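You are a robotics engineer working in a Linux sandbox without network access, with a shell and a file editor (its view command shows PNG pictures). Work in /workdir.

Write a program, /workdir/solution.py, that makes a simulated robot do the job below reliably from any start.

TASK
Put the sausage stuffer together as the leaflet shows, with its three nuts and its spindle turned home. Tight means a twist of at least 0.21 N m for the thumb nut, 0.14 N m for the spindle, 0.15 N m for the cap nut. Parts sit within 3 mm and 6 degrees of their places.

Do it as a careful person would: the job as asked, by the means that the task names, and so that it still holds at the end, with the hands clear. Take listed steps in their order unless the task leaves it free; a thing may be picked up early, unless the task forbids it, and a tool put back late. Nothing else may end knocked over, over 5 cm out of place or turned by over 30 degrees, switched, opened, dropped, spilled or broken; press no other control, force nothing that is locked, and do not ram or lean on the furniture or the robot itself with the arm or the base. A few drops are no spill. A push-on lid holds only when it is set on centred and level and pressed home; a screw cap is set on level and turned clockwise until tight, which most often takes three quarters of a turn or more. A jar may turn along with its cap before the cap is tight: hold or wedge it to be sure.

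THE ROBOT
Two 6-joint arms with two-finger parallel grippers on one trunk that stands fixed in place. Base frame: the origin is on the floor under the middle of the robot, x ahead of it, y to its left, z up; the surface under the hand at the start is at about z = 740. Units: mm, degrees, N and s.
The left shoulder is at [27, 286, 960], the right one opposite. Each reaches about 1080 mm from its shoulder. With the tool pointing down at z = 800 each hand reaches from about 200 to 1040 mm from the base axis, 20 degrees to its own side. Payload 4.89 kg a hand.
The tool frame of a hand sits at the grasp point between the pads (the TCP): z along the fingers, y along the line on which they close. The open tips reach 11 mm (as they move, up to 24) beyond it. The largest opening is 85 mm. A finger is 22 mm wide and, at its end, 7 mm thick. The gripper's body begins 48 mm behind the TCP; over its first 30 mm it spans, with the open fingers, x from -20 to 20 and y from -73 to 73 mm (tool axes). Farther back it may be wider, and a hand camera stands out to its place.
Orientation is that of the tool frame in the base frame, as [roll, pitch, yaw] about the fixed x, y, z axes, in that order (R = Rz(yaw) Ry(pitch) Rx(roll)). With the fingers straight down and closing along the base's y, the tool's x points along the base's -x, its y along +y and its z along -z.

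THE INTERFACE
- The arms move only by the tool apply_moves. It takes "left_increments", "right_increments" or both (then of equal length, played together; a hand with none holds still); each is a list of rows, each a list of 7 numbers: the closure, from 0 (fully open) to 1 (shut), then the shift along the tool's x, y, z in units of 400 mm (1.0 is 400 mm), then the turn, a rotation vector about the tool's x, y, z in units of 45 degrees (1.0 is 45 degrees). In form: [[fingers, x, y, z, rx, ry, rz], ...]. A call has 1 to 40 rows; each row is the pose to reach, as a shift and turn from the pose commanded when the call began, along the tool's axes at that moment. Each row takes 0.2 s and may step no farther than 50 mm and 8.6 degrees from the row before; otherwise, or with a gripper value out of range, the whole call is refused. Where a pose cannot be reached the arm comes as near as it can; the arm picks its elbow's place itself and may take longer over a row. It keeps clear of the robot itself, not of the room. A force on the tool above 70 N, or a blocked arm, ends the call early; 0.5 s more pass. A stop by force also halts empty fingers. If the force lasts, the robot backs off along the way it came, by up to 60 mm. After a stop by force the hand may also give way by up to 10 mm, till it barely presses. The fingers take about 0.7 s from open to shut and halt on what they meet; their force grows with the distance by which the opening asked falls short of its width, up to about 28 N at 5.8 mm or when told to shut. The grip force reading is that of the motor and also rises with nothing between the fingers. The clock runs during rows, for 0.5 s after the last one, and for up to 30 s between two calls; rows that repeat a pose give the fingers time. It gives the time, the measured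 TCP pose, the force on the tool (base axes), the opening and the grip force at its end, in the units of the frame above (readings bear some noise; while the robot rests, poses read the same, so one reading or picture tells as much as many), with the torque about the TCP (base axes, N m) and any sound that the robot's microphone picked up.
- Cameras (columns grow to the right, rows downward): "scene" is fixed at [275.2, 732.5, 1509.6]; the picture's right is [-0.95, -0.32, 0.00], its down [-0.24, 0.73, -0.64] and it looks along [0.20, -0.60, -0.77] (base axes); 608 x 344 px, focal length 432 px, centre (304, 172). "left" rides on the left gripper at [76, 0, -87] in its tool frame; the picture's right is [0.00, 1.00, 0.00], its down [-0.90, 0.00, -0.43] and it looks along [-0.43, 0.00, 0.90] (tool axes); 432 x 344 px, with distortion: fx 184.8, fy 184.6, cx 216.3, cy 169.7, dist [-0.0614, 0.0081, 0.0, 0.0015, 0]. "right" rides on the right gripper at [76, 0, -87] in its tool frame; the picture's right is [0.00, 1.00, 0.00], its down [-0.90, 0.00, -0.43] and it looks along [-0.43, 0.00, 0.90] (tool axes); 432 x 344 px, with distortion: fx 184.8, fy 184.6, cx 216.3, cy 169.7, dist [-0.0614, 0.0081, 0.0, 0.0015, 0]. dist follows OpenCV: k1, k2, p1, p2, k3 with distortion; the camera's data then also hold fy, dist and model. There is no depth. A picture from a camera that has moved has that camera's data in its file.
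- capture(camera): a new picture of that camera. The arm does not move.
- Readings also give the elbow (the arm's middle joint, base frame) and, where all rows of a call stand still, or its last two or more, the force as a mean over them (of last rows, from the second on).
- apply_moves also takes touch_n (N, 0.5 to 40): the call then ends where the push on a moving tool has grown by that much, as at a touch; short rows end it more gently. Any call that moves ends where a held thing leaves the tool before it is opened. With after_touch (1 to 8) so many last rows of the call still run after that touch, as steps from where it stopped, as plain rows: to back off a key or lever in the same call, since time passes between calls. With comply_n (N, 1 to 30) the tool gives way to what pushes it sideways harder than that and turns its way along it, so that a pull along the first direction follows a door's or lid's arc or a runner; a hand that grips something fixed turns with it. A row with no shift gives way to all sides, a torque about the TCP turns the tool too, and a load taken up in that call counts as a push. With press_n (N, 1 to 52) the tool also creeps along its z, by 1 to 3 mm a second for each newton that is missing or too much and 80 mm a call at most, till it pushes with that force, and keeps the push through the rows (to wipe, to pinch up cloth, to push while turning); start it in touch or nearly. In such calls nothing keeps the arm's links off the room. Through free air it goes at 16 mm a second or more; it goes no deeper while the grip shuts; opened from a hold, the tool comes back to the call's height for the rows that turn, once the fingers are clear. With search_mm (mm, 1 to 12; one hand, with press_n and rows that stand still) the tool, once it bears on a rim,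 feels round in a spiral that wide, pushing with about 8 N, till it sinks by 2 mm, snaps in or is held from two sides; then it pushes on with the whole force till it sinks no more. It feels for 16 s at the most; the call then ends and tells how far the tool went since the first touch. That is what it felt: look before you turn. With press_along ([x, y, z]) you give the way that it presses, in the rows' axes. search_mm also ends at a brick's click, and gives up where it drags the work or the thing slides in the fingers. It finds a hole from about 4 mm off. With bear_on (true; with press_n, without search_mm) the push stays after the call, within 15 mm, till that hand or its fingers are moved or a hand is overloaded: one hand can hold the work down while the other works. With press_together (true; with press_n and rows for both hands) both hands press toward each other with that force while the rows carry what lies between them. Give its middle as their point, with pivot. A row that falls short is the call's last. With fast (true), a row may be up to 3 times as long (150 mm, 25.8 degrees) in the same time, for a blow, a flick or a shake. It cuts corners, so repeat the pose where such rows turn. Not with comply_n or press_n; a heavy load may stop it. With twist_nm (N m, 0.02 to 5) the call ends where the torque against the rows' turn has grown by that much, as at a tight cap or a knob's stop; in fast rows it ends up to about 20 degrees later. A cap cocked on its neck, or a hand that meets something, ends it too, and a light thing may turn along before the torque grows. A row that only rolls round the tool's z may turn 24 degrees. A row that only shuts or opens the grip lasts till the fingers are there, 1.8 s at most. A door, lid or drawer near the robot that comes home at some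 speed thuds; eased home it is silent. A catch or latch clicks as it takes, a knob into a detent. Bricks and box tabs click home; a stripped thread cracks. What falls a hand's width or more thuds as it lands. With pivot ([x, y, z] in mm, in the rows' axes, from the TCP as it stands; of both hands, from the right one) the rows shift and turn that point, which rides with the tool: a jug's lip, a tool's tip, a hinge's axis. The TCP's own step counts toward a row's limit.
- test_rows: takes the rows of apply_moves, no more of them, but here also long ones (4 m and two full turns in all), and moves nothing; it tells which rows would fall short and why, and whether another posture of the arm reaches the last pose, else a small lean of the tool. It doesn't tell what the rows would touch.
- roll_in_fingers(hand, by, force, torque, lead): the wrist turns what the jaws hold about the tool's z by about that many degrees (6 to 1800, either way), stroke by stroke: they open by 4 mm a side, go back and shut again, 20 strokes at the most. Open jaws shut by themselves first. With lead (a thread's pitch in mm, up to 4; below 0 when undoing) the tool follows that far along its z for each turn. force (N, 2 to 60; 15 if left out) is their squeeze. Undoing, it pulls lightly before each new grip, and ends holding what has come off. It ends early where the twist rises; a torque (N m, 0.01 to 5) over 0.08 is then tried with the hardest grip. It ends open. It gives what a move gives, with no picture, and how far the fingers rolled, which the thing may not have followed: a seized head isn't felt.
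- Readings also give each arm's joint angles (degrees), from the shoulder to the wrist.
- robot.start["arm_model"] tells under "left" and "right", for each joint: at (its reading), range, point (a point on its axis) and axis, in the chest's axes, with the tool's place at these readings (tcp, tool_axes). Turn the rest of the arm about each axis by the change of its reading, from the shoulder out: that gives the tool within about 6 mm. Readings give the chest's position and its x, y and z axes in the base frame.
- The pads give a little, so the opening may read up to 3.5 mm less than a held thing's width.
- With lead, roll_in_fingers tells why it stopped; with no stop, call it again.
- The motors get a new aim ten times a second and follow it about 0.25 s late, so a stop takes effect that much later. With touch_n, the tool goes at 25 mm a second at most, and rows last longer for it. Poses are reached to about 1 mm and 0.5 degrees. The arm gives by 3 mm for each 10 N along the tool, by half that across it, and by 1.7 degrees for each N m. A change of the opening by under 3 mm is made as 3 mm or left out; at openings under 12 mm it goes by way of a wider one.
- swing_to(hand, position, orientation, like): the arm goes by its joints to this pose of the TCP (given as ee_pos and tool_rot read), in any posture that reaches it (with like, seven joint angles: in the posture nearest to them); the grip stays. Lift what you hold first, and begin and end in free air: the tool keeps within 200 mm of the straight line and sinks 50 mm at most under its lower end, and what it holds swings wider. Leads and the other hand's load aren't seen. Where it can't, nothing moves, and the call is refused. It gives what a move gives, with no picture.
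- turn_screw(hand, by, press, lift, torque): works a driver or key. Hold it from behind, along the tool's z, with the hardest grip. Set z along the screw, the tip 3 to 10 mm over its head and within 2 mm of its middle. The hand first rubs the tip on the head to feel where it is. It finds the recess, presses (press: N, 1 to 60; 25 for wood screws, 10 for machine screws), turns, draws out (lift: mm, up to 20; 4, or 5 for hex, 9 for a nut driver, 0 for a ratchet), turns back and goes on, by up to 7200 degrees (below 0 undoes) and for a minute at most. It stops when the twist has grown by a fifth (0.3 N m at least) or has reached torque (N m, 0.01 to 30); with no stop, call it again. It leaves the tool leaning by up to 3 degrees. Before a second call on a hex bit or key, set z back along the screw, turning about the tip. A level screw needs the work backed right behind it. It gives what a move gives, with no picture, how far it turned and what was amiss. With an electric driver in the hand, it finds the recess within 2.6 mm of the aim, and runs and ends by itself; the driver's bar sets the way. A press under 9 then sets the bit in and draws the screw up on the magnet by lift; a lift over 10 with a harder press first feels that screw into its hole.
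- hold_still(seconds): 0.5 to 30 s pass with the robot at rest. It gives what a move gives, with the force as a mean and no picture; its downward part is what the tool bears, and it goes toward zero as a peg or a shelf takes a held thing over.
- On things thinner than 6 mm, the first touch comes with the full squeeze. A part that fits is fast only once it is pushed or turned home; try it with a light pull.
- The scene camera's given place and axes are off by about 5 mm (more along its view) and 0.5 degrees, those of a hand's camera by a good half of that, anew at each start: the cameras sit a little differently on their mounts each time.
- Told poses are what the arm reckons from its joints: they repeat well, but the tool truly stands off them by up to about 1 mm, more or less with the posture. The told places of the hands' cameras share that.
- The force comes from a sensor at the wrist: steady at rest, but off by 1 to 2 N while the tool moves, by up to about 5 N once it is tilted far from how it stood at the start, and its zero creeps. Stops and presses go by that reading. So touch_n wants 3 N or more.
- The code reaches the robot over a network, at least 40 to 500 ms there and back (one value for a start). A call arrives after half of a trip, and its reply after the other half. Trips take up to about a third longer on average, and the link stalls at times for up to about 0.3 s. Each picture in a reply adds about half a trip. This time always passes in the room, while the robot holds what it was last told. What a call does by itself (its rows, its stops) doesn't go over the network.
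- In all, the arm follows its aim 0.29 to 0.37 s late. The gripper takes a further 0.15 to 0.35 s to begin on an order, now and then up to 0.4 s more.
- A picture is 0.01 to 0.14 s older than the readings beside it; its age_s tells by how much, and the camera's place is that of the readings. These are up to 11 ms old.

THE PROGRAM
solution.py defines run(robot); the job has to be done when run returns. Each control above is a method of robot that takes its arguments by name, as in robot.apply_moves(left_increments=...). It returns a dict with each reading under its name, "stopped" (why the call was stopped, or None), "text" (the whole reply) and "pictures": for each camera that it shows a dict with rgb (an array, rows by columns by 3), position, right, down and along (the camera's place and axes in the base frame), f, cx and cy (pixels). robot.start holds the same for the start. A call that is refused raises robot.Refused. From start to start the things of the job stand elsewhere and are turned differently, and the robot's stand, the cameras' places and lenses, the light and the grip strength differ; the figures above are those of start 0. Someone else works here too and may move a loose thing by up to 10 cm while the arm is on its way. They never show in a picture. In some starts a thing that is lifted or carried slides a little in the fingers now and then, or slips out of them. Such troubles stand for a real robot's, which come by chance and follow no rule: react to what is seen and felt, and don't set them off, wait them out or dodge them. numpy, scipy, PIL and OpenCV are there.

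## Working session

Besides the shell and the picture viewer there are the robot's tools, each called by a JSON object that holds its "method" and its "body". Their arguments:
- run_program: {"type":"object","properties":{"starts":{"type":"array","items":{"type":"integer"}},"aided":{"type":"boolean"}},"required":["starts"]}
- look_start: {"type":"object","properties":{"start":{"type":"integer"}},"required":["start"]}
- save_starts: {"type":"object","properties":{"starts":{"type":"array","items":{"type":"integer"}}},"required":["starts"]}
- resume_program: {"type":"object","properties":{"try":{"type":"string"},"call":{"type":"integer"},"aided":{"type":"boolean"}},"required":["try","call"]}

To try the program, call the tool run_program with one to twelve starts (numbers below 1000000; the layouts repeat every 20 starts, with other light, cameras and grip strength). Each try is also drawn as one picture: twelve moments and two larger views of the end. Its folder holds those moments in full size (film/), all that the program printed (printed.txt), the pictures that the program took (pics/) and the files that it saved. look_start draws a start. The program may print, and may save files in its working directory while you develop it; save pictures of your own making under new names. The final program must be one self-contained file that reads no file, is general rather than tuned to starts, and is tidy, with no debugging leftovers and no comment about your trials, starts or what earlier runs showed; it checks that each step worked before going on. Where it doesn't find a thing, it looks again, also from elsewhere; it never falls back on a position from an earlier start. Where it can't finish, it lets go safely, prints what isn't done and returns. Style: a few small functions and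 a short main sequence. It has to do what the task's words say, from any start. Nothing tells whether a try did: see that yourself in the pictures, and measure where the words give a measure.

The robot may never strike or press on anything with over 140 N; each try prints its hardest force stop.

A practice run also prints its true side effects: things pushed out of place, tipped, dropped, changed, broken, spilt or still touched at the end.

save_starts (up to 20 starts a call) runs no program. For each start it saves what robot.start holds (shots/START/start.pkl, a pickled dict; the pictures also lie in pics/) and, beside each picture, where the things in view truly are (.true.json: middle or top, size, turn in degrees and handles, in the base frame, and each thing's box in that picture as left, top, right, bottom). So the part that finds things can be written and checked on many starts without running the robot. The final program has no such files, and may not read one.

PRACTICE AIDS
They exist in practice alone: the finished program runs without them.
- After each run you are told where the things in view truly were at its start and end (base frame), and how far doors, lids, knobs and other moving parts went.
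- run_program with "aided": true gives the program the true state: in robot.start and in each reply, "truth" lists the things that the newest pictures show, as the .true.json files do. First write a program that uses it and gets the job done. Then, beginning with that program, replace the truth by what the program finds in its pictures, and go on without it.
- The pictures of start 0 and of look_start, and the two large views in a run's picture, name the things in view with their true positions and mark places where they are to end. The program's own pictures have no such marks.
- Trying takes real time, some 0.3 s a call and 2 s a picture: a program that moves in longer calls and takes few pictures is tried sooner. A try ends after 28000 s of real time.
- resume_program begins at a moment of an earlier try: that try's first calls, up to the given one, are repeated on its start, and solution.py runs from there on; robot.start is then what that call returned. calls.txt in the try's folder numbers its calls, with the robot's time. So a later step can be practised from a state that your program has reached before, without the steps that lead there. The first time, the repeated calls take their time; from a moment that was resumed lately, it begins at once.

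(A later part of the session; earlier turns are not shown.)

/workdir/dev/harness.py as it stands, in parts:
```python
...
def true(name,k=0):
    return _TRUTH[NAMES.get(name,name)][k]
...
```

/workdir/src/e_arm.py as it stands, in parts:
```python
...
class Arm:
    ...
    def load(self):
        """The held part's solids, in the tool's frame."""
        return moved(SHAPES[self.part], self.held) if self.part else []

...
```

```bash
cd /workdir && sed -i "s|print('.\\\\n'\*400)|print('-'*3000)|" dev/log.py && tail -2 dev/log.py && grep -v '^\.$' runs/017_start19/printed.txt | cut -c1-260 | head -70
```

```text
def run(robot):
    _SPY[0]=Spy(robot); _run(_SPY[0]); print('-'*3000)
[0 0s] STEP 0 tube
[18 31s]   fit measure_stand stand q0.72 d [0.6 1.2 0. ] [ 0.   0.  -0.2] err[-1.2 -0.3  4.1] tilt0 3
[37 66s]   fit measure_stand stand q0.68 d [ 1.4 -2.7 -0. ] [ 0.   0.  -0.1] err[-0.4 -0.5 -0.2] tilt0 3
[37 66s] survey [array([-2.84,  0.55,  0.29, -0.32,  0.15,  0.15]), array([-0.15,  1.4 ,  3.1 ,  0.28,  0.32,  0.18])]
     blue tray err[ 0.6  0.3 -4.6] tilt0; green tray err[ 0.1 -2.5 -2.2] tilt0; barrel err[ 1.5  1.5 -6.3] tilt0; ring err[ 0.1 -0.1  1.4] tilt0; piston err[-1.   0.3  2.5] tilt0; cover err[ 0.9 -0.3  0.7] tilt0; yoke err[-1.2 -1.2  4. ] tilt0; hand grip err[ 
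[45 113s]   recognise tube 0.49 [687. 376. 763.] [-1.   -0.01 -0.  ] err[-1.2 -0.5 -0.6] tilt5 | 0.49 [687. 376. 763.] [-1.   -0.01 -0.  ] err[-1.2 -0.5 -0.6] tilt5 | 0.49 [687. 376. 763.] [-1.   -0.01 -0.  ] err[-1.2 -0.5 -0.6] tilt5 | 0.23 [583. 375. 758.] [
[45 113s]   grip tube [-16.7   0.   62. ] open 34 angle -8 gaps [ 5.7 16.4 17.1]
[50 127s]   fit grasp tube q0.72 d [ 0.6 -0.1 -0.2] [-0.1 -0.1  0. ] err[-0.5 -0.6 -0.7] tilt5 1
[54 134s]   held tube q0.68 [-0.6 -0.1  1.2] [0.  0.7 0.2]   err[-0.8 -0.5 -0.5] tilt5 w 18.2
[54 134s]   fit stand_in_place stand q0.62 d [ 4.9  1.9 -0.1] [0.  0.  0.1] err[ 4.5  1.4 -0.3] tilt0 1
[70 162s]   fit measure_stand stand q0.63 d [-0.9 -0.5 -0. ] [ 0.   0.  -0.1] err[-0.6 -0.7 -0.5] tilt0 3
[76 179s]   held tube q0.69 [-1.1  0.3  0.9] [ 0.  -0.7 -0. ]   err[-1.1 -0.5 -0.9] tilt5 w 18.2
    #77 apply left {'touch_n': 5} p=[516.5, 107.2, 787.9] f=[0.9, -0.1, -0.1] t=[0.03, 0.13, -0.01] w=18.2 :: stopped in row 1 (left hand): touch
    #78 apply left {'press_n': 9, 'search_mm': 2} p=[538.7, 116.8, 789.6] f=[0.4, 0.0, -0.3] t=[-0.02, 0.08, 0.0] w=17.5 :: the left tool went since the first touch: [-0.4, 2.6, 1.2] | stopped in row 3 (left hand): it sank and bears again, or is held from two 
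    #79 apply left {'touch_n': 5} p=[538.7, 116.7, 789.6] f=[-0.1, 0.1, -0.1] t=[-0.05, 0.04, 0.0] w=17.5 :: stopped in row 1 (left hand): touch
[79 190s]   push_in True left [-0.3 -2.7 -1.6] angle 37 gap 6.8
    #80 apply left {'press_n': 10} p=[538.9, 116.7, 789.5] f=[-12.0, -3.5, 1.8] t=[-0.03, 0.09, 0.08] w=17.5 :: 
[84 195s]   fit check_seat tube q0.78 d [0.3 2.1 0.9] [2.9 0.2 0.1] err[-0.6 -0.3 -1.3] tilt5 1
[84 195s] DONE tube err[-1.  -2.2  0.5] tilt5
[84 195s] STEP 1 clip
[93 215s]   recognise clip 0.36 [496. 374. 743.] [0. 0. 1.] err[ 0.4 -0.  -0.8] tilt0 | 0.06 [495. 397. 744.] [0. 0. 1.] err[-1.5 23.4  0.4] tilt0
[93 215s]   grip clip [ 0.   0.  66.7] open 21 angle 79 gaps [30.  32.1 45.4]
[101 231s]   fit grasp clip q0.83 d [-0.4 -0.5 -0.1] [-0.1 -0.   0. ] err[ 0.1 -0.5 -0.9] tilt0 1
[106 241s]   held clip q0.69 [ 4.3 -0.3 -1.2] [-0.   2.6  0.7] best q0.76 [-0.5  0.  -0.3] [-0.1 -4.2  0.2] CHANGED err[-1.   1.   0.3] tilt0 w 5.0
[106 241s]   fit stand_in_place stand q0.68 d [ 0.4  1.  -0.3] [ 0.   0.  -0.8] err[-0.3 -0.4 -0.7] tilt0 1
[109 250s]   held clip q0.74 [-4.4 -0.2  2.5] [ 0.2 -2.6  0.4]  CHANGED err[ 0.3 -2.1 -1.7] tilt3 w 5.0
[114 256s]   held clip q0.71 [-0.4  0.2  0.7] [-0.2  0.1  0.1] best q0.79 [-22.6   0.4  -3.5] [ -0.1 -29.5   0.2] CHANGED err[ 2.6 -9.  -2.1] tilt0 w 5.0
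[119 269s]   held clip q0.82 [ 1.8 -0.3 -0.5] [ 0.1  1.5 -0.1]   err[ 2.4 -7.1 -6.8] tilt29 w 5.0
    #120 apply left {'touch_n': 5} p=[569.1, 111.9, 849.0] f=[0.5, 1.1, 2.2] t=[-0.22, 0.0, 0.07] w=5.0 :: stopped in row 1 (left hand): touch
    #121 apply left {'press_n': 9, 'search_mm': 2} p=[568.4, 111.3, 848.4] f=[1.9, -0.5, 8.4] t=[-0.18, -0.11, 0.03] w=5.0 :: the left tool went since the first touch: [-0.8, -0.4, -0.3]
    #122 apply left {'touch_n': 5} p=[568.0, 111.5, 848.6] f=[1.5, 0.8, 1.9] t=[-0.22, 0.04, 0.09] w=5.0 :: stopped in row 1 (left hand): touch
    #123 apply left {'press_n': 9, 'search_mm': 4} p=[565.6, 119.6, 841.6] f=[-0.1, 0.8, 2.0] t=[-0.17, -0.07, 0.04] w=5.0 :: the left tool went since the first touch: [-2.2, 8.0, -7.1] | stopped in row 3 (left hand): it sank and bears again, or is held from t
    #124 apply left {'touch_n': 5} p=[565.6, 119.6, 841.5] f=[0.0, 0.9, 1.5] t=[-0.09, -0.03, 0.06] w=5.0 :: stopped in row 1 (left hand): touch
[124 306s]   push_in False left [  3.6  -7.5 -21.4] angle -52 gap 6.2
[128 310s]   held clip q0.81 [ 0.8 -0.2  0. ] [ 0.1  0.5 -0. ]   err[ 1.8 -6.6 -7.1] tilt30 w 5.0
[128 310s]   fit stand_in_place stand q0.69 d [0.6 1.7 0. ] [0. 0. 0.] err[-0.  -0.  -0.4] tilt0 1
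[133 322s]   held clip q0.73 [ 2.  -0.3 -0.5] [ 0.1  1.8 -0.2] best q0.77 [22.5 -0.1  3.2] [ 0.  29.9 -0.1]  err[ 2.1 -7.  -7.4] tilt30 w 5.0
    #134 apply left {'touch_n': 5} p=[569.8, 112.2, 848.9] f=[0.1, 1.4, 2.3] t=[-0.27, 0.0, 0.07] w=5.0 :: stopped in row 1 (left hand): touch
    #135 apply left {'press_n': 9, 'search_mm': 2} p=[569.1, 111.2, 848.2] f=[1.1, 1.5, 9.6] t=[-0.16, -0.1, 0.04] w=5.0 :: the left tool went since the first touch: [-0.7, -0.8, -0.3]
    #136 apply left {'touch_n': 5} p=[568.9, 111.2, 848.3] f=[0.7, 0.3, 2.0] t=[-0.09, -0.07, 0.02] w=5.0 :: stopped in row 1 (left hand): touch
    #137 apply left {'press_n': 9, 'search_mm': 4} p=[574.5, 103.9, 844.1] f=[0.3, -0.3, 7.9] t=[-0.16, -0.03, 0.04] w=5.0 :: the left tool went since the first touch: [5.7, -6.8, -4.2]
    #138 apply left {'touch_n': 5} p=[574.4, 103.5, 844.0] f=[0.1, 0.9, 1.7] t=[-0.26, -0.06, 0.05] w=5.0 :: stopped in row 1 (left hand): touch
[138 360s]   push_in False left [ -5.2   8.6 -23.9] angle -52 gap 6.2
[142 364s]   held clip q0.82 [ 1.7 -0.2 -0.1] [ 0.   1.3 -0.2]   err[ 2.2 -7.1 -7.5] tilt30 w 5.0
[142 364s]   fit stand_in_place stand q0.70 d [0.3 2.  0.1] [ 0.   0.  -1.2] err[-0.4  0.6 -0.4] tilt0 1
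[159 392s]   fit measure_stand stand q0.62 d [-1.1 -0.5 -0. ] [0.  0.  0.3] err[-0.4 -0.2 -0.8] tilt0 3
[166 411s]   held clip q0.83 [ 3.1 -0.6 -0.4] [ 0.1  3.6 -0.3]  CHANGED err[ 0.8 -6.8 -5.7] tilt30 w 5.0
[171 416s]   held clip q0.75 [ 2.3 -0.  -0.5] [-0.   1.1 -0.1] best q0.80 [ 4.1 -0.1  5.6] [ 0.1  0.1 -0.1]  err[ 1.2 -7.4 -5.2] tilt26 w 5.0
    #172 apply left {'touch_n': 5} p=[568.1, 115.5, 849.2] f=[-0.1, 0.9, 2.8] t=[-0.24, -0.01, 0.05] w=5.0 :: stopped in row 1 (left hand): touch
    #173 apply left {'press_n': 9, 'search_mm': 2} p=[567.7, 115.2, 848.6] f=[0.4, -1.3, 8.8] t=[-0.21, -0.1, 0.0] w=5.0 :: the left tool went since the first touch: [-0.6, -0.4, -0.5]
    #174 apply left {'touch_n': 5} p=[567.3, 115.1, 848.8] f=[1.1, 0.5, 1.8] t=[-0.17, 0.0, 0.06] w=5.0 :: stopped in row 1 (left hand): touch
    #175 apply left {'press_n': 9, 'search_mm': 4} p=[571.8, 108.3, 844.5] f=[-1.5, 0.1, 4.3] t=[-0.12, 0.06, 0.03] w=5.0 :: the left tool went since the first touch: [4.5, -6.8, -3.9]
    #176 apply left {'touch_n': 5} p=[571.9, 108.2, 844.5] f=[-0.1, 0.8, 0.8] t=[-0.23, -0.03, 0.03] w=5.0 :: stopped in row 1 (left hand): touch
[176 454s]   push_in False left [ -2.9   7.9 -25.9] angle -54 gap 5.2
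the clip doesn't go into its seat
    #180 apply left {'touch_n': 4} p=[499.9, 365.7, 826.0] f=[0.7, 0.7, 0.8] t=[-0.17, 0.04, 0.07] w=5.0 :: stopped in row 6 (left hand): touch
[192 487s]   fit stand_in_place stand q0.70 d [-0.1 -0.2 -0.4] [ 0.   0.  -0.6] err[-1.4 -1.3  3.8] tilt0 1
[202 502s]   fit stand_in_place stand q0.63 d [ 1.2  0.2 -0.2] [0. 0. 0.] err[ 0.9 -0.  -1. ] tilt0 1
[202 502s] survey [array([-3.26,  1.16, -0.28, -0.23,  0.2 ,  0.17]), array([-0.15,  1.4 ,  3.1 ,  0.28,  0.32,  0.18])]
     blue tray err[ 1.   0.6 -3.8] tilt0; green tray err[ 1.2 -2.  -1.6] tilt0; barrel err[ 1.6  2.4 -5.3] tilt0; ring err[-0.5  0.2  2.7] tilt0; piston err[0.3 0.3 0.9] tilt0; cover err[-0.5 -0.9  2.2] tilt0; yoke err[-1.1 -1.4  3.7] tilt0; hand grip err[-0.4
[209 545s]   recognise clip 0.20 [499. 373. 746.] [0. 0. 1.] err[ 1.4 -2.3  2.2] tilt4 | 0.05 [501. 352. 746.] [0. 0. 1.] err[  2.9 -22.7   1.9] tilt4
[209 545s]   grip clip [ 0.   0.  66.7] open 21 angle 81 gaps [30.  34.2 48.2]
[216 556s]   fit grasp clip q0.59 d [ 0.6 -0.4 -0.1] [-0.4  0.  -1.2] err[ 2.2 -2.8  2.1] tilt4 1
[221 565s]   held clip q0.71 [ 4.3 -0.4 -0.4] [ 0.1  4.7 -0.1] best q0.77 [ 3.5 -0.4 12.8] [ 0.1  0.1 -0.1] CHANGED err[-1.9  2.6  2.9] tilt1 w 5.0
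[221 565s]   fit stand_in_place stand q0.68 d [0.5 0.1 0.1] [ 0.   0.  -0.1] err[ 0.1 -0.1 -0.8] tilt0 1
[226 577s]   held clip q0.48 [ 2.  -0.  -1.4] [ 0.1  1.  -0.2] best q0.63 [-1.6 -0.  11.7] [ 0.   1.  -0.1] CHANGED err[-0.3  0.5 -0.6] tilt4 w 5.0
[230 581s]   held clip q0.55 [-3.5  0.1  2.1] [-0.  -2.  -0.1] best q0.67 [-0.7  0.  10.3] [0.  3.7 0.1] CHANGED err[  0.9  -2.5 -11.2] tilt2 w 5.0
[235 586s]   held clip q0.69 [-2.4  0.  -5.6] [ 0.  -0.8 -0. ]  CHANGED err[ 1.  -4.5 -4.8] tilt6 w 5.0
the clip keeps sliding in the fingers
    #238 apply left {'touch_n': 4} p=[496.7, 380.8, 830.6] f=[0.1, 0.5, 1.8] t=[-0.08, -0.08, -0.01] w=5.0 :: stopped in row 6 (left hand): touch
```

```bash
cd /workdir && cat dm.sh; ls runs/017_start19 | head -30 | tr '\n' ' '; ./dm.sh 017_start19 10 21 4 0.9
```

```text
#!/bin/bash
# dm.sh run first last [cols] [scale]
cd /workdir; d=$(ls -d runs/$1* | head -1); f=""; for i in $(seq $2 $3); do n=$d/$(printf d%03d.png $i); [ -f $n ] && f="$f $n"; done
python3 - ${4:-4} ${5:-1} $f <<'P'
import sys,cv2,numpy as np
c=int(sys.argv[1]); s=float(sys.argv[2]); ims=[cv2.resize(cv2.imread(f),None,fx=s,fy=s,interpolation=cv2.INTER_AREA) for f in sys.argv[3:]]
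c=min(c,len(ims))
while len(ims)%c: ims.append(ims[0]*0)
cv2.imwrite('tmp/a.png',np.vstack([np.hstack(ims[i:i+c]) for i in range(0,len(ims),c)]))
P
calls.txt d001.pkl d001.png d002.pkl d002.png d003.pkl d003.png d004.pkl d004.png d005.pkl d005.png d006.pkl d006.png d007.pkl d007.png d008.pkl d008.png d009.pkl d009.png d010.pkl d010.png d011.pkl d011.png d012.pkl d012.png d013.pkl d013.png d014.pkl d014.png d015.pkl 
```

View /workdir/tmp/a.png

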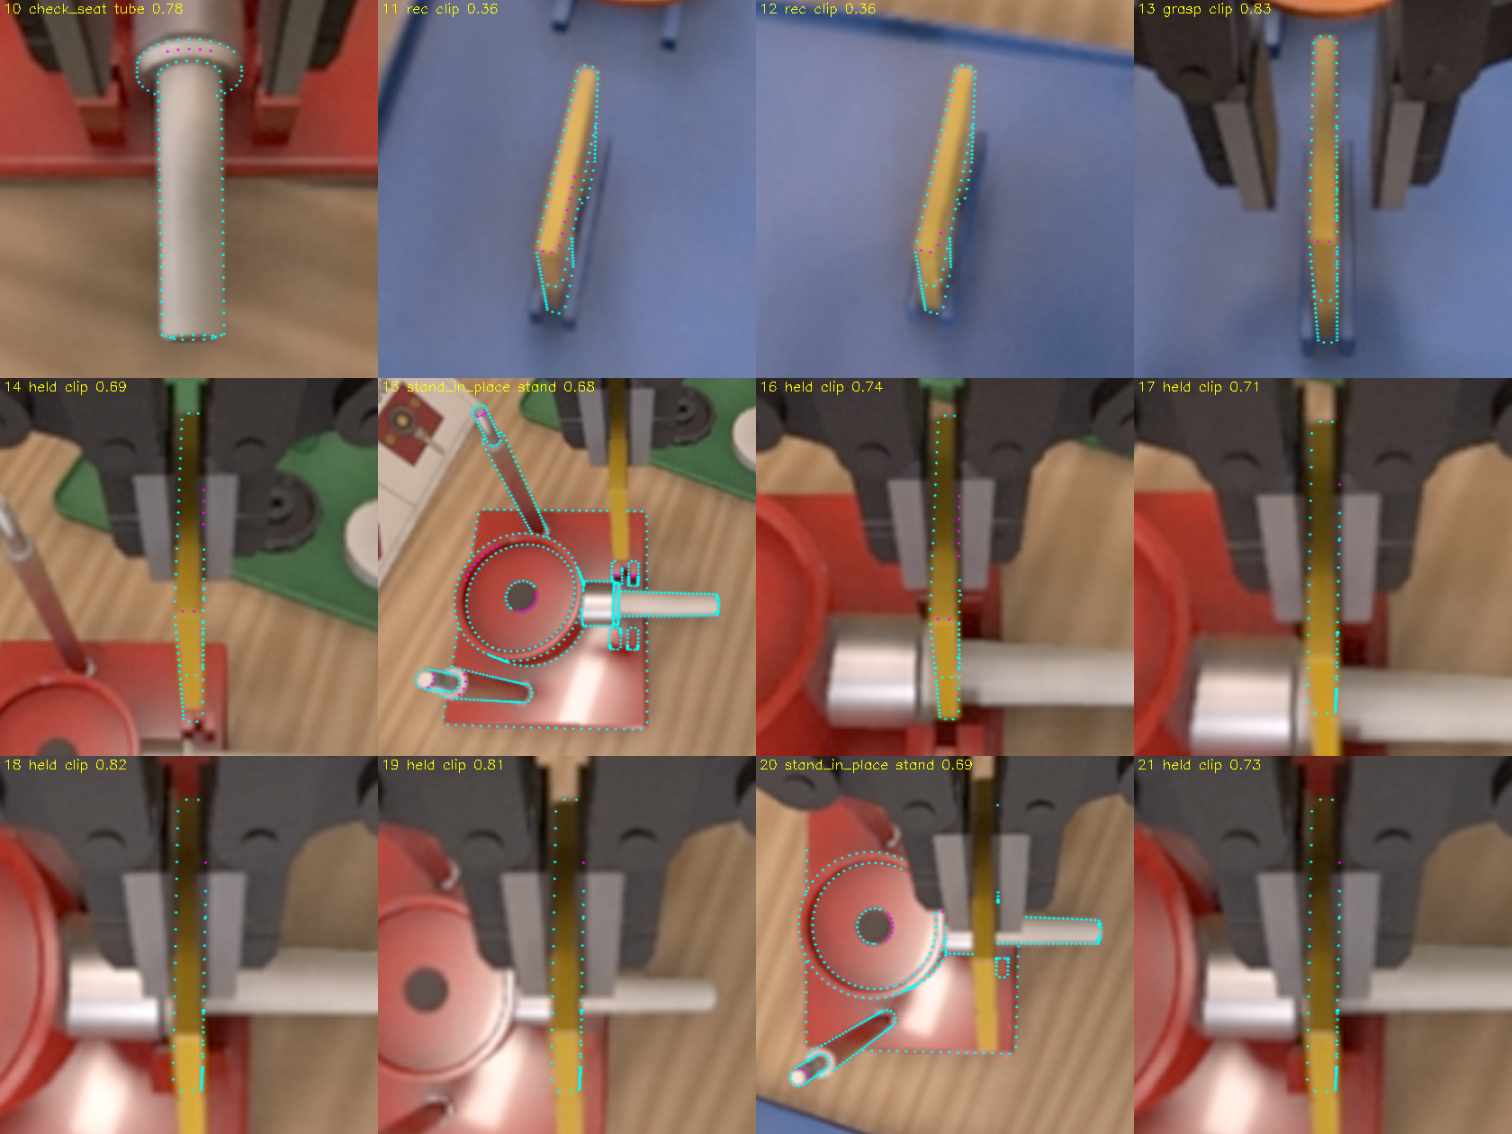

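```bash
cd /workdir && L(){ grep -v '^\.$' runs/$1/printed.txt | grep -v '^     blue' | cut -c1-${4:-210} | sed -n "$2,$3p"; }; L 017_start0 1 62; echo; L 017_start2 1 45
```

```text
[0 0s] STEP 0 tube
[18 32s]   fit measure_stand stand q0.56 d [-2.6  1.9 -0. ] [0.  0.  0.2] err[ 0.7 -0.4  0.5] tilt0 3
[37 68s]   fit measure_stand stand q0.65 d [-0.7 -0.6 -0. ] [0.  0.  0.4] err[ 0.5 -0.4 -1.5] tilt0 3
[37 68s] survey [array([ 0.1 ,  1.14, -2.53,  0.14,  0.08, -0.04]), array([ 2.79, -2.22, -2.17, -0.  ,  0.02, -0.04])]
[45 114s]   recognise tube 0.53 [686. 311. 763.] [-1. -0.  0.] err[-0.4 -0.1 -1.2] tilt5 | 0.53 [686. 311. 762.] [-1.   -0.    0.01] err[-0.4 -0.1 -1.2] tilt5 | 0.53 [686. 311. 762.] [-1.   -0.    0.01] err[-0.
[45 114s]   grip tube [-16.7   0.   62. ] open 34 angle -2 gaps [ 6.6 10.8 15.8]
[52 131s]   fit grasp tube q0.65 d [0.6 0.4 0. ] [0.1 0.  0. ] err[ 0.2  0.4 -1.2] tilt5 1
[56 137s]   held tube q0.62 [-1.3  0.1  0.8] [-0.  -1.   0.1]   err[-0.1 -0.9 -0.9] tilt6 w 17.9
[56 137s]   fit stand_in_place stand q0.57 d [ 0.2  1.  -0.1] [ 0.   0.  -0.4] err[ 0.6  0.6 -1.6] tilt0 1
[61 151s]   held tube q0.64 [-1.3  0.3  0.7] [-0.  -1.   0.1]   err[-0.8 -1.  -1.1] tilt6 w 17.9
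    #62 apply left {'touch_n': 5} p=[539.4, 25.7, 787.2] f=[-1.2, -1.8, -0.5] t=[-0.03, -0.07, 0.03] w=17.6 :: stopped in row 1 (left hand): touch
[62 153s]   push_in True left [-0.   0.1 -0.7] angle 98 gap 6.0
    #63 apply left {'press_n': 10} p=[539.5, 26.0, 787.5] f=[-4.4, -7.9, 0.2] t=[-0.14, -0.02, 0.02] w=17.6 :: 
[67 159s]   fit check_seat tube q0.73 d [-0.7  0.6  1.6] [3.4 0.6 0.3] err[-0.1  0.  -2. ] tilt8 1
[67 159s] DONE tube err[ 0.  -0.5 -0.5] tilt8
[67 159s] STEP 1 clip
[76 178s]   recognise clip 0.52 [495. 310. 743.] [0. 0. 1.] err[-0.3  0.  -1.1] tilt0 | 0.11 [495. 326. 750.] [0. 0. 1.] err[-0.4 16.4  6.2] tilt0
[76 178s]   grip clip [ 0.   0.  66.7] open 21 angle 87 gaps [30.  32.6 45. ]
[84 195s]   fit grasp clip q0.78 d [ 0.3 -0.1 -0.1] [ 0.2 -0.  -0.1] err[-0.1 -0.1 -1.2] tilt0 1
[88 203s]   held clip q0.69 [ 2.   0.2 -0.1] [0.2 1.4 0.1] best q0.75 [-2.6  0.3 -0.1] [ 0.2 -6.1  0.1]  err[-1.   0.3 -0.8] tilt0 w 4.7
[88 203s]   fit stand_in_place stand q0.66 d [-0.6  0.4  0. ] [0. 0. 0.] err[-0.1 -0.  -1.5] tilt0 1
[93 215s]   held clip q0.71 [-1.4  0.3  1.2] [ 0.2 -0.9  0.1]   err[-0.4  0.2 -0.8] tilt1 w 4.7
    #94 apply left {'touch_n': 5} p=[548.4, 51.2, 818.9] f=[-0.1, -0.1, 0.9] t=[-0.01, -0.04, 0.0] w=4.7 :: stopped in row 1 (left hand): touch
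[94 218s]   push_in True left [-0.1  0.6 -0.4] angle 5 gap 6.4
    #95 apply left {'press_n': 10} p=[548.7, 51.0, 818.8] f=[-3.4, 1.7, 13.8] t=[0.09, 0.21, 0.01] w=4.7 :: 
[99 224s]   fit check_seat clip q0.82 d [-0.3  0.4  1. ] [0.5 0.3 0. ] err[-0.9  0.9 -0.5] tilt1 1
[99 224s] DONE clip err[-0.7  0.8 -1.5] tilt1
[99 224s] STEP 2 ring
[107 241s]   recognise ring 0.73 [495. 436. 751.] [0. 0. 1.] err[-0.2  0.5 -0.4] tilt0 | 0.01 [449. 487. 748.] [0. 0. 1.] err[-46.4  51.6  -3.3] tilt0
[107 241s]   grip ring [ 0.  34.8 26. ] open 26.5 angle -0 gaps [ 6.3 12.8 13.3]
[114 256s]   fit grasp ring q0.64 d [-0.2 -0.  -0.3] [ 0.1 -0.  -0. ] err[-0.5  0.5 -0.8] tilt0 1
[118 263s]   held ring q0.69 [-0.8  0.   1.4] [ 0.  -0.6  0. ]   err[-0.4  1.5 -0.9] tilt0 w 11.7
[118 263s]   fit stand_in_place stand q0.62 d [0.  0.6 0. ] [ 0.  0. -0.] err[ 0.5  0.2 -1.5] tilt0 1
[123 276s]   held ring q0.62 [-0.8 -0.1 -1. ] [-0.1 -5.8 -0. ] best q0.69 [-0.6 -0.1  1.8] [-0.1  0.   0. ] CHANGED err[0.2 0.5 0.4] tilt0 w 11.7
[127 281s]   held ring q0.64 [-0.1 -0.1 -0. ] [ 0.  -1.5  0. ]   err[0.3 1.  0.2] tilt6 w 11.7
    #128 apply left {'touch_n': 4} p=[564.0, 90.4, 830.4] f=[-0.7, 0.0, 0.7] t=[-0.01, -0.11, 0.05] w=11.7 :: stopped in row 1 (left hand): touch
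[132 286s]   fit check_seat ring q0.73 d [0.9 0.1 0.5] [ 1. -7.  0.] err[ 0.7  0.2 -0.5] tilt0 1
[134 291s]   fit check_seat ring q0.68 d [ 0.3 -0.3  0.8] [-1.7 -2.6 -0. ] err[ 0.4 -0.1 -0.2] tilt0 2
[134 291s] DONE ring err[ 0.2  0.1 -1. ] tilt0
[134 291s] STEP 3 barrel
[142 306s]   recognise barrel 0.36 [627. 415. 743.] [0. 0. 1.] err[-0.4  0.6 -0.3] tilt0 | 0.01 [663. 415. 741.] [0. 0. 1.] err[35.8  0.5 -2.2] tilt0
[142 306s]   grip barrel [ 0.   0.  68.2] open 85 angle 2 gaps [30.  60.1 60.4]
[149 319s]   fit grasp barrel q0.42 d [ 0.3  0.1 -0.9] [ 0.2  0.3 -0. ] err[-0.2  0.5 -1.2] tilt0 1
[153 326s]   held barrel q0.68 [-0.2  0.2  1.8] [ 0.1  0.2 -0. ]   err[-0.3  0.4  0.4] tilt0 w 80.0
[153 326s]   fit stand_in_place stand q0.61 d [-0.2 -0.8 -0.6] [0.  0.  0.1] err[ 0.3 -1.3 -2.2] tilt0 1
[158 337s]   held barrel q0.62 [0.4 0.4 1.6] [-0.1  0.4  0. ]   err[-0.7  0.2  0.2] tilt0 w 80.0
    #159 apply left {'touch_n': 5} p=[573.6, 123.9, 864.5] f=[-0.6, -0.1, -2.7] t=[-0.04, -0.11, 0.03] w=80.0 :: stopped in row 1 (left hand): touch
[159 339s]   push_in True left [-0.   0.1 -1.5] angle -2 gap 18.6
    #160 apply left {'press_n': 10} p=[573.6, 123.9, 864.5] f=[-2.8, 1.1, 6.5] t=[-0.02, -0.03, 0.03] w=80.0 :: 
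[164 345s]   fit check_seat barrel q0.58 d [-3.4  0.2 -1.8] [-0.8  2.6 -0. ] err[-2.2  0.2 -2.9] tilt0 1
[166 349s]   fit check_seat barrel q0.48 d [ 2.2  2.4 -5.3] [ 2.4 -0.3 -0. ] err[ 0.6  0.9 -6.3] tilt0 2
[169 356s]   fit check_seat barrel q0.45 d [-0.8  0.6 -4. ] [ 0.5  1.2 -0. ] err[-0.9  0.1 -5. ] tilt0 3
the barrel isn't in its seat
[180 372s]   fit stand_in_place stand q0.50 d [ 0.4  1.9 -0. ] [0.  0.  0.2] err[1.1 1.5 0.5] tilt0 1
[190 387s]   fit stand_in_place stand q0.49 d [ 1.4 -0.3 -0.1] [ 0.   0.  -0.3] err[ 1.8 -0.7 -1.7] tilt0 1
[190 387s] survey [array([ 0.1 ,  1.14, -2.53,  0.14,  0.08, -0.04]), array([ 2.79, -2.22, -2.17, -0.  ,  0.02, -0.04])]
the barrel wasn't found
[200 424s]   fit stand_in_place stand q0.54 d [0.4 0.8 0.3] [0.  0.  0.1] err[1.1 0.4 0.7] tilt0 1
[210 438s]   fit stand_in_place stand q0.52 d [ 1.1  0.1 -0.7] [ 0.   0.  -0.2] err[ 1.6 -0.3 -2.2] tilt0 1
[210 438s] survey [array([ 0.1 ,  1.14, -2.53,  0.14,  0.08, -0.04]), array([ 2.79, -2.22, -2.17, -0.  ,  0.02, -0.04])]
the barrel wasn't found
[220 476s]   fit stand_in_place stand q0.54 d [0.3 1.4 0.2] [ 0.  0. -0.] err[0.9 1.  0.7] tilt0 1

[0 0s] STEP 0 tube
[18 37s]   fit measure_stand stand q0.72 d [-2.2 -1.7 -0. ] [0.  0.  0.1] err[ 0.3 -0.3  1.4] tilt0 3
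[37 79s]   fit measure_stand stand q0.76 d [ 2. -1. -0.] [0.  0.  0.1] err[-0.1  0.1  2.5] tilt0 3
[37 79s] survey [array([-2.2 ,  0.79,  1.72, -0.14, -0.05,  0.05]), array([-0.6 , -0.08, -1.1 ,  0.19, -0.12, -0.09])]
[45 128s]   recognise tube 0.43 [522. 195. 764.] [-0.51  0.85 -0.1 ] err[-0.3  1.2  1.7] tilt13 | 0.43 [522. 195. 764.] [-0.51  0.85 -0.1 ] err[-0.3  1.1  1.7] tilt13 | 0.43 [522. 195. 764.] [-0.51  0.85 -0.1 ]
[45 128s]   grip tube [-16.7   0.   62. ] open 28 angle 126 gaps [2.9 5.8 8.6]
[53 152s]   fit grasp tube q0.77 d [-0.6  0.  -0.7] [ 0.   0.3 -0. ] err[-0.9  1.2  0.8] tilt13 1
[58 164s]   held tube q0.50 [-0.2  0.3  1.6] [0.  1.2 0.1] best q0.66 [2.6 0.3 1.9] [-0.  -0.2  0.1] CHANGED err[ 1.3 -1.1  0.2] tilt10 w 17.6
[58 164s]   fit stand_in_place stand q0.73 d [ 0.5  0.2 -0.1] [ 0.   0.  -0.1] err[0.4 0.2 2.4] tilt0 1
[63 178s]   held tube q0.73 [1.2 0.1 2.7] [ 0.  -1.6 -0.1]  CHANGED err[ 1.3 -1.7 -0.9] tilt10 w 17.6
[68 185s]   held tube q0.71 [ 1.  -0.1 -2.4] [ 0.   1.  -0.1]  CHANGED err[ 0.6 -1.6  0.3] tilt10 w 17.6
[73 192s]   held tube q0.72 [-0. -0.  0.] [ 0. -0. -0.]   err[ 1.1 -1.2 -0.3] tilt10 w 17.6
    #74 apply left {'touch_n': 5} p=[483.4, -47.2, 791.7] f=[-0.4, 0.5, -0.1] t=[-0.08, -0.05, -0.03] w=17.6 :: stopped in row 1 (left hand): touch
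    #75 apply left {'press_n': 9, 'search_mm': 2} p=[472.1, -26.3, 792.1] f=[0.5, 0.8, -0.4] t=[-0.1, 0.06, 0.0] w=17.6 :: the left tool went since the first touch: [-1.8, -0.2, -0.1] | stopped in row 3 (left h
    #76 apply left {'touch_n': 5} p=[471.9, -26.2, 792.0] f=[0.1, 0.2, 0.1] t=[-0.05, 0.0, 0.0] w=17.6 :: stopped in row 1 (left hand): touch
[76 204s]   push_in True left [1.4 0.9 0. ] angle -31 gap 11.4
    #77 apply left {'press_n': 10} p=[471.9, -26.2, 792.5] f=[5.3, -12.4, -2.2] t=[-0.17, -0.09, -0.02] w=17.6 :: 
[81 211s]   fit check_seat tube q0.87 d [-1.4 -0.6  2.5] [ 4.1 -0.8 -0.4] err[ 0.8 -0.2  2.2] tilt7 1
[81 211s] DONE tube err[2.9 0.6 3.5] tilt7
[81 211s] STEP 1 clip
[89 228s]   recognise clip 0.67 [345. 260. 744.] [0. 0. 1.] err[-0.3 -0.1  0.3] tilt0 | 0.14 [344. 246. 743.] [0. 0. 1.] err[ -0.5 -14.4  -1.1] tilt0
[89 228s]   grip clip [ 0.   0.  66.7] open 21 angle -85 gaps [30.  32.  45.8]
[97 246s]   fit grasp clip q0.83 d [0.1 0.2 0.2] [-0.1 -0.   0.5] err[-0.1  0.1  0.5] tilt0 1
[101 256s]   held clip q0.68 [ 2.2  0.1 -2.1] [ 0.1  6.9 -0.2] best q0.81 [-21.3   0.2  -4.4] [  0.2 -26.7  -0.5] CHANGED err[4.8 2.9 6.4] tilt0 w 4.8
[101 256s]   fit stand_in_place stand q0.69 d [-1.2  0.1  0.2] [ 0.   0.  -0.8] err[-0.6  0.1  2.7] tilt0 1
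[106 269s]   held clip q0.78 [9.7 0.  2.8] [ 0.1  6.8 -0.1]  CHANGED err[0.  0.1 4.6] tilt8 w 4.8
[111 276s]   held clip q0.76 [-0.9 -0.   3.8] [0.1 0.7 0.1]  CHANGED err[0.7 1.1 0.2] tilt1 w 4.8
[116 283s]   held clip q0.78 [-0.3  0.   0.7] [-0.   0.1  0. ] best q0.82 [-24.2  -0.   -5.4] [ -0.  -26.9   0. ]  err[0.1 1.3 0. ] tilt1 w 4.8
    #117 apply left {'touch_n': 5} p=[460.3, 5.1, 828.1] f=[-0.1, 0.3, 1.0] t=[-0.05, -0.07, 0.01] w=4.8 :: stopped in row 1 (left hand): touch
[117 286s]   push_in True left [ 0.5 -0.2  2. ] angle 57 gap 13.9
    #118 apply left {'press_n': 10} p=[460.2, 4.9, 828.0] f=[-2.1, 1.5, 10.1] t=[0.09, -0.02, -0.02] w=4.8 :: 
[122 293s]   fit check_seat clip q0.85 d [-2.1 -1.1 -0.7] [-0.7  1.3 -0.4] err[-0.7 -0.3  1.8] tilt0 1
[122 293s] DONE clip err[1.  0.3 2.5] tilt0
[122 293s] STEP 2 ring
[130 311s]   recognise ring 0.72 [345. 385. 754.] [0. 0. 1.] err[-0.3  0.2  2.1] tilt0 | 0.01 [297. 435. 754.] [0. 0. 1.] err[-47.7  49.8   2.4] tilt0
[130 311s]   grip ring [ 0.  34.8 26. ] open 26.5 angle 2 gaps [ 6.7 13.9 14.7]
[137 329s]   fit grasp ring q0.66 d [ 0.1  0.1 -0. ] [0.  0.1 0. ] err[-0.1  0.3  2.1] tilt0 1
the fingers didn't get the ring
[150 351s]   fit stand_in_place stand q0.68 d [-0.7  0.1 -0. ] [ 0.   0.  -0.6] err[ 0.4 -0.2  1.4] tilt0 1
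[160 370s]   fit stand_in_place stand q0.78 d [-1.3  0.1 -0.3] [ 0.   0.  -0.6] err[-0.6  0.1  2.2] tilt0 1
[160 370s] survey [array([-2.2 ,  0.79,  1.72, -0.14, -0.05,  0.05]), array([-0.6 , -0.08, -1.1 ,  0.19, -0.12, -0.09])]
[167 412s]   recognise ring 0.71 [346. 385. 754.] [0. 0. 1.] err[0.1 0.2 2.3] tilt0 | 0.01 [299. 435. 755.] [0. 0. 1.] err[-47.4  49.5   3.6] tilt0
[167 412s]   grip ring [ 0.  34.8 26. ] open 26.5 angle 2 gaps [ 7.9 14.8 15.6]
[172 426s]   fit grasp ring q0.61 d [-0.1  0.  -0.1] [-0.   0.1  0. ] err[-0.   0.3  2.3] tilt0 1
the fingers didn't get the ring
```

```bash
cd /workdir && L(){ grep -v '^\.$' runs/$1/printed.txt | grep -v '^     blue' | cut -c1-${4:-210} | sed -n "$2,$3p"; }; L 017_start7 4 40 190; grep -n -E '^ *(13[5-9]|14[0-1]) ' runs/017_start2/calls.txt | cut -c1-250; grep -E '^ *(279|28[0-3])[ :]' runs/017_start19/calls.txt | cut -c1-300; head -3 runs/017_start19/calls.txt | cut -c1-200
```

```text
[37 76s] survey [array([ 1.99, -0.03,  2.28,  0.11, -0.37, -0.2 ]), array([ 0.32,  0.82, -0.95,  0.1 , -0.06, -0.06])]
[45 125s]   recognise tube 0.39 [632. 282. 764.] [-1.   -0.05  0.  ] err[-0.6 -0.2 -0.1] tilt5 | 0.39 [632. 282. 764.] [-1.   -0.05  0.  ] err[-0.6 -0.2 -0.1] tilt5 | 0.39 [632. 282. 764.] [
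[45 125s]   grip tube [-16.7   0.   62. ] open 34 angle 3 gaps [3.7 7.2 7.8]
    #48 apply left {'touch_n': 7} p=[569.5, 279.3, 785.7] f=[0.8, -0.4, -0.4] t=[0.04, 0.13, -0.02] w=34.1 :: stopped in row 2 (left hand): touch
something is in the left hand's way
[59 155s]   fit stand_in_place stand q0.67 d [0.1 0.1 0.2] [0. 0. 0.] err[ 0.6 -0.3 -0.7] tilt0 1
[69 173s]   fit stand_in_place stand q0.62 d [ 0.2 -0.2 -0.2] [ 0.   0.  -0.1] err[ 0.4 -0.4  0.4] tilt0 1
[69 173s] survey [array([ 1.99, -0.03,  2.28,  0.11, -0.37, -0.2 ]), array([ 0.32,  0.82, -0.95,  0.1 , -0.06, -0.06])]
[76 217s]   recognise tube 0.40 [632. 282. 764.] [-1.   -0.04 -0.  ] err[-0.4 -0.5  0. ] tilt5 | 0.40 [632. 282. 764.] [-1.   -0.04 -0.  ] err[-0.5 -0.5  0. ] tilt5 | 0.40 [632. 282. 764.] [
[76 217s]   grip tube [-16.7   0.   62. ] open 34 angle 3 gaps [ 5.6  7.  12. ]
[83 236s]   fit grasp tube q0.74 d [ 0.5  0.7 -0.8] [-0.  -0.2 -0. ] err[ 0.1  0.2 -0.6] tilt6 1
[87 245s]   held tube q0.67 [-1.1  0.3  1.5] [ 0.  -0.4 -0.1]   err[ 0.8 -0.2  0.3] tilt5 w 18.0
[87 245s]   fit stand_in_place stand q0.51 d [-3.9  3.8 -0.2] [ 0.   0.  -0.3] err[-3.7  3.5  0.4] tilt0 1
[105 280s]   fit measure_stand stand q0.63 d [-0.4  0.6 -0. ] [0.  0.  0.2] err[ 0.1 -0.3  0.3] tilt0 3
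[111 298s]   held tube q0.71 [-1.5  0.1  1.4] [ 0.  -1.3 -0.1]   err[ 0.6 -0.7  0.2] tilt6 w 18.0
    #112 apply left {'touch_n': 5} p=[574.8, -31.7, 789.7] f=[-0.1, -0.8, 0.1] t=[0.06, -0.07, -0.01] w=18.0 :: stopped in row 1 (left hand): touch
[112 301s]   push_in True left [ 0.5 -0.4 -0.4] angle 157 gap 6.6
    #113 apply left {'press_n': 10} p=[574.6, -31.6, 790.0] f=[9.6, -10.1, -1.8] t=[-0.08, -0.06, 0.01] w=18.0 :: 
[117 308s]   fit check_seat tube q0.72 d [-0.7  0.2  1.2] [4.7 0.9 0.5] err[-0.1  0.8 -1.9] tilt6 1
[117 308s] DONE tube err[ 0.  -0.   1.3] tilt6
[117 308s] STEP 1 clip
[125 324s]   recognise clip 0.39 [441. 273. 744.] [0. 0. 1.] err[-0.2  0.1 -0.4] tilt0 | 0.08 [441. 291. 750.] [0. 0. 1.] err[-0.1 18.   6.2] tilt0
[125 324s]   grip clip [ 0.   0.  66.7] open 21 angle -86 gaps [30.  32.6 45.8]
[132 337s]   fit grasp clip q0.85 d [ 0.  -1.2 -0.1] [-0.2 -0.   0.4] err[-0.1 -1.  -0.5] tilt0 1
[136 346s]   held clip q0.71 [-2.8 -0.1  3.4] [-0.   0.6 -0. ]  CHANGED err[ 2.8  1.8 -4. ] tilt0 w 4.8
[136 346s]   fit stand_in_place stand q0.66 d [-0.4 -0.2  0.2] [0.  0.  0.1] err[-0.2 -0.5  0.5] tilt0 1
[141 358s]   held clip q0.64 [ 0.2 -0.   0.1] [-0.1  0.6 -0. ] best q0.73 [-16.   -0.2  -5.7] [  0.1 -16.8  -0. ] CHANGED err[8.3 6.2 1. ] tilt1 w 4.8
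[148 375s]   held clip q0.61 [ 5.8  0.1 -1.9] [0.  4.2 0.2] best q0.78 [-11.9  -0.   -6.5] [  0.1 -12.4   0. ] CHANGED err[13.8 10.4  0.2] tilt16 w 4.8
[155 391s]   held clip q0.84 [-0.4  0.1  0.8] [-0.1  0.1  0. ]   err[13.7  9.8 -3.7] tilt29 w 4.8
    #156 apply left {'touch_n': 5} p=[557.3, -10.2, 843.0] f=[0.2, -0.9, -0.3] t=[-0.02, 0.15, -0.06] w=4.8 :: stopped in row 1 (left hand): touch
    #157 apply left {'press_n': 9, 'search_mm': 2} p=[555.4, -13.1, 833.8] f=[0.3, -0.4, -0.1] t=[-0.07, 0.15, -0.05] w=4.8 :: the left tool went since the first touch: [-2.2, -2.5, -8.0] | 
    #158 apply left {'touch_n': 5} p=[555.4, -13.1, 833.8] f=[0.5, -0.4, 0.2] t=[-0.05, 0.17, -0.06] w=4.8 :: stopped in row 1 (left hand): touch
    #159 apply left {'press_n': 9, 'search_mm': 4} p=[552.3, -11.8, 833.8] f=[1.1, -1.4, 0.9] t=[-0.11, 0.14, -0.03] w=5.3 :: the left tool went since the first touch: [-3.3, 1.4, 0.1] | sto
    #160 apply left {'touch_n': 5} p=[552.4, -12.2, 833.2] f=[1.0, -1.7, -0.2] t=[-0.12, 0.17, -0.03] w=4.8 :: stopped in row 1 (left hand): touch
[160 406s]   push_in False left [  6.    2.9 -13.2] angle 66 gap 3.9
[164 411s]   held clip q0.80 [0.  0.  1.5] [-0.   0.3  0.1]   err[13.4 10.  -3.5] tilt28 w 4.8
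[164 411s]   fit stand_in_place stand q0.60 d [-0.4  0.3 -0.1] [0.  0.  0.5] err[-0.2  0.1  0.2] tilt0 1
135:135 327.2 s apply_moves
136:136 328.8 s apply_moves
137:137 329.1 s capture
138:138 331.1 s apply_moves
139:139 333.5 s apply_moves
140:140 335.4 s apply_moves
141:141 336.8 s apply_moves
279 690.0 s apply_moves
280 690.1 s capture
281 723.0 s apply_moves
282 724.1 s apply_moves
283 727.7 s apply_moves
1 1.1 s apply_moves
2 4.6 s apply_moves
3 7.3 s apply_moves
```

View /workdir/runs/017_start19/film.png

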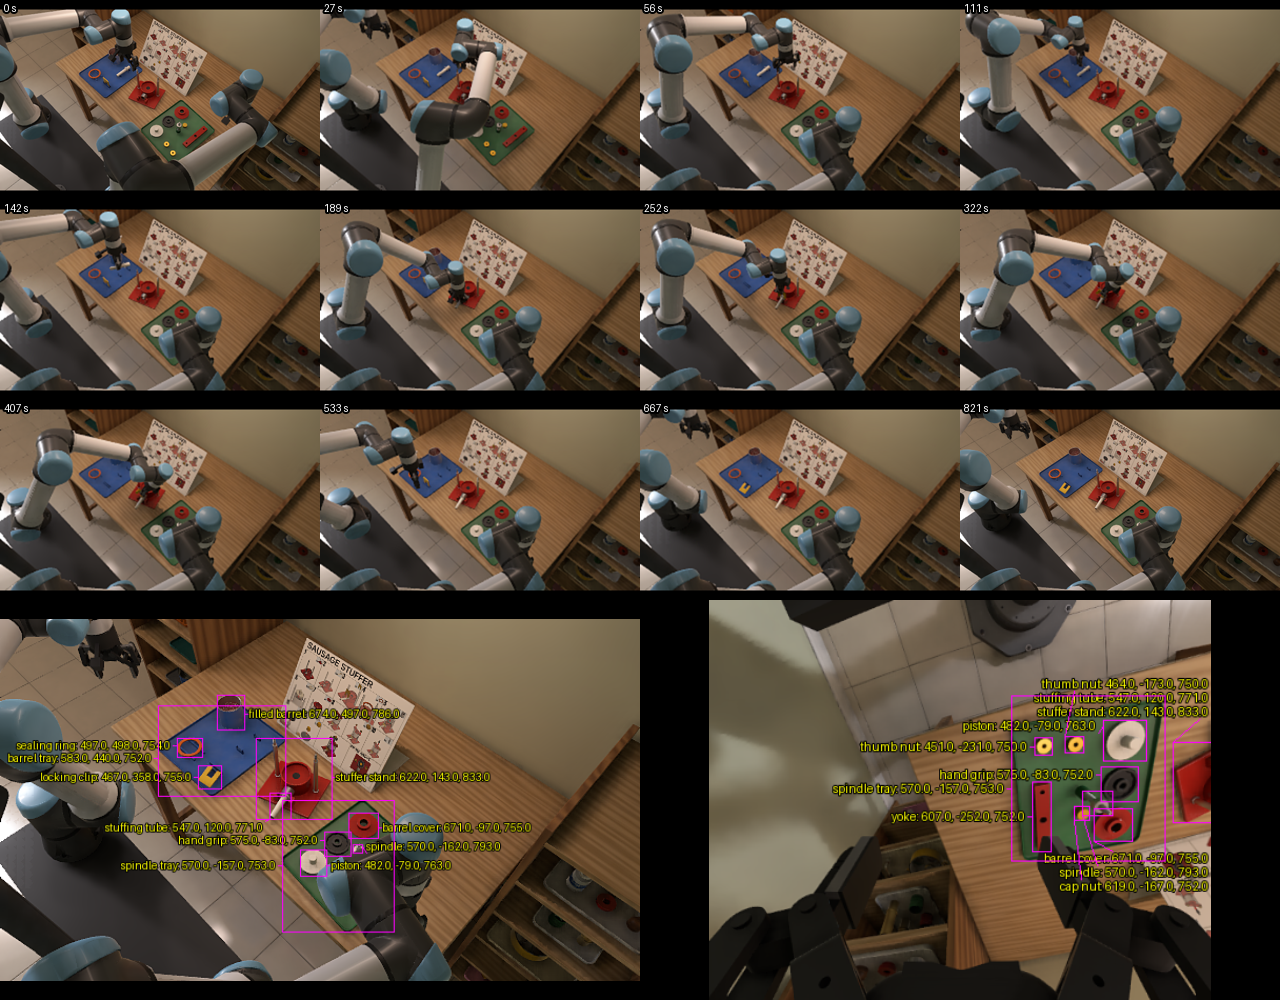

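```bash
cd /workdir && grep -v '^\.$' runs/017_start19/printed.txt | sed -n 71,84p | cut -c1-520; python3 - <<'P'
import json,glob
for s in range(20):
    for f in sorted(glob.glob('shots/%d/pics/*.true.json'%s)):
        d=json.load(open(f))
        d=d if isinstance(d,list) else d.get('things',d)
        for t in d:
            if t['name'] in('salt shaker','stuffer stand') and 'scene' in f or t['name']=='salt shaker': print(s,t['name'][:6],t.get('centre'),end=' ; ')
    print()
P
```

```text
[250 618s]   fit stand_in_place stand q0.74 d [ 0.7  0.7 -0.3] [ 0.   0.  -0.5] err[-0.5 -0.5  3.8] tilt0 1
[260 633s]   fit stand_in_place stand q0.65 d [1.  0.5 0.3] [0.  0.  0.3] err[ 0.6  0.2 -0.5] tilt0 1
[260 633s] survey [array([-3.26,  1.16, -0.28, -0.23,  0.2 ,  0.17]), array([-0.15,  1.4 ,  3.1 ,  0.28,  0.32,  0.18])]
     blue tray err[-1.8 -0.3 -3.7] tilt0; green tray err[ 1.1 -3.1 -2.6] tilt0; barrel err[0.3 0.2 0.8] tilt0; ring err[-0.7  0.1  3.5] tilt0; piston err[-1.3 -0.3  4.6] tilt0; cover err[-0.7 -1.4  2.3] tilt0; yoke err[-1.1 -1.4  4.3] tilt0; hand grip err[ 0.5 -0.6 -0.4] tilt0; thumb nut err[-1.3 -0.   5. ] tilt0; thumb nut err[-1.5 -0.2  5.6] tilt0; cap nut err[-1.9 -0.2  5.3] tilt0; spindle err[-0.9  0.3  1.4] tilt0
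the clip wasn't found
[270 676s]   fit stand_in_place stand q0.73 d [ 0.4  0.4 -0.3] [ 0.   0.  -0.6] err[-0.9 -0.8  3.9] tilt0 1
[280 690s]   fit stand_in_place stand q0.59 d [ 0.8 -0.2 -0. ] [ 0.   0.  -0.4] err[ 0.4 -0.3 -0.9] tilt0 1
[280 690s] survey [array([-3.26,  1.16, -0.28, -0.23,  0.2 ,  0.17]), array([-0.15,  1.4 ,  3.1 ,  0.28,  0.32,  0.18])]
     blue tray err[ 0.5 -0.4 -4.3] tilt0; green tray err[ 0.2 -2.1 -1.6] tilt0; barrel err[ 0.8  1.2 -6.2] tilt0; ring err[-0.6  0.4  2.3] tilt0; piston err[-0.5  0.6  2.2] tilt0; cover err[ 0.7 -0.7  0.6] tilt0; yoke err[-1.3 -1.3  4.1] tilt0; hand grip err[ 0.4 -0.1 -0.2] tilt0; clip err[ 295.8 -879.7   18.1] tilt108; thumb nut err[-2.3  0.1  5.9] tilt0; thumb nut err[-1.8  0.1  5.7] tilt0; cap nut err[ 0.6 -0.   1. ] tilt0; spindle err[ 2.2  1.8 -3. ] tilt0
    #283 apply right {} p=[692.9, -490.3, 982.8] f=[-5.2, 2.8, 3.4] t=[-0.21, -0.42, 0.09] w=75.2 :: stops so far: 1, the hardest at 102 N | stopped in row 12 (right hand): the force on the tool passed its limit at 102 N (the readings are from after the stop); the commanded pose is now the measured one
the right arm was stopped on its way
[292 740s]   fit stand_in_place stand q0.70 d [ 0.8  0.2 -0.3] [ 0.   0.  -0.5] err[-0.5 -1.   3.8] tilt0 1
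[302 754s]   fit stand_in_place stand q0.61 d [ 1.9  0.6 -0.3] [ 0.  0. -0.] err[ 1.5  0.3 -1.1] tilt0 1
[310 771s]   fit measure_stand stand q0.66 d [-0.7 -0.7 -0. ] [0.  0.  0.2] err[-0.5 -0.3 -0.2] tilt0 3
0 salt s [850.0, -670.0, 898.0] ; 0 salt s [850.0, -670.0, 898.0] ; 0 stuffe [567.0, 108.0, 833.0] ; 0 salt s [850.0, -670.0, 898.0] ; 
1 stuffe [502.0, 184.0, 833.0] ; 
2 salt s [700.0, -720.0, 898.0] ; 2 salt s [700.0, -720.0, 898.0] ; 2 stuffe [436.0, 59.0, 833.0] ; 2 salt s [700.0, -720.0, 898.0] ; 
3 stuffe [604.0, 190.0, 833.0] ; 
4 stuffe [463.0, 136.0, 833.0] ; 
5 stuffe [580.0, 97.0, 833.0] ; 
6 stuffe [471.0, 237.0, 833.0] ; 
7 stuffe [523.0, 38.0, 833.0] ; 
8 stuffe [428.0, 214.0, 833.0] ; 
9 stuffe [555.0, 135.0, 833.0] ; 
10 salt s [800.0, -620.0, 898.0] ; 10 salt s [800.0, -620.0, 898.0] ; 10 stuffe [508.0, 122.0, 833.0] ; 10 salt s [800.0, -620.0, 898.0] ; 
11 salt s [800.0, -670.0, 898.0] ; 11 salt s [800.0, -670.0, 898.0] ; 11 stuffe [516.0, 94.0, 833.0] ; 11 salt s [800.0, -670.0, 898.0] ; 
12 salt s [700.0, -670.0, 898.0] ; 12 salt s [700.0, -670.0, 898.0] ; 12 stuffe [467.0, 80.0, 833.0] ; 12 salt s [700.0, -670.0, 898.0] ; 
13 stuffe [589.0, 36.0, 833.0] ; 
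14 stuffe [442.0, 193.0, 833.0] ; 
15 salt s [700.0, -670.0, 898.0] ; 15 salt s [700.0, -670.0, 898.0] ; 15 stuffe [458.0, 89.0, 833.0] ; 15 salt s [700.0, -670.0, 898.0] ; 
16 stuffe [461.0, 256.0, 833.0] ; 
17 stuffe [415.0, 132.0, 833.0] ; 
18 salt s [850.0, -620.0, 898.0] ; 18 salt s [850.0, -620.0, 898.0] ; 18 stuffe [621.0, 127.0, 833.0] ; 18 salt s [850.0, -620.0, 898.0] ; 
19 salt s [850.0, -620.0, 898.0] ; 19 salt s [850.0, -620.0, 898.0] ; 19 stuffe [622.0, 142.0, 833.0] ; 19 salt s [850.0, -620.0, 898.0] ; 
```

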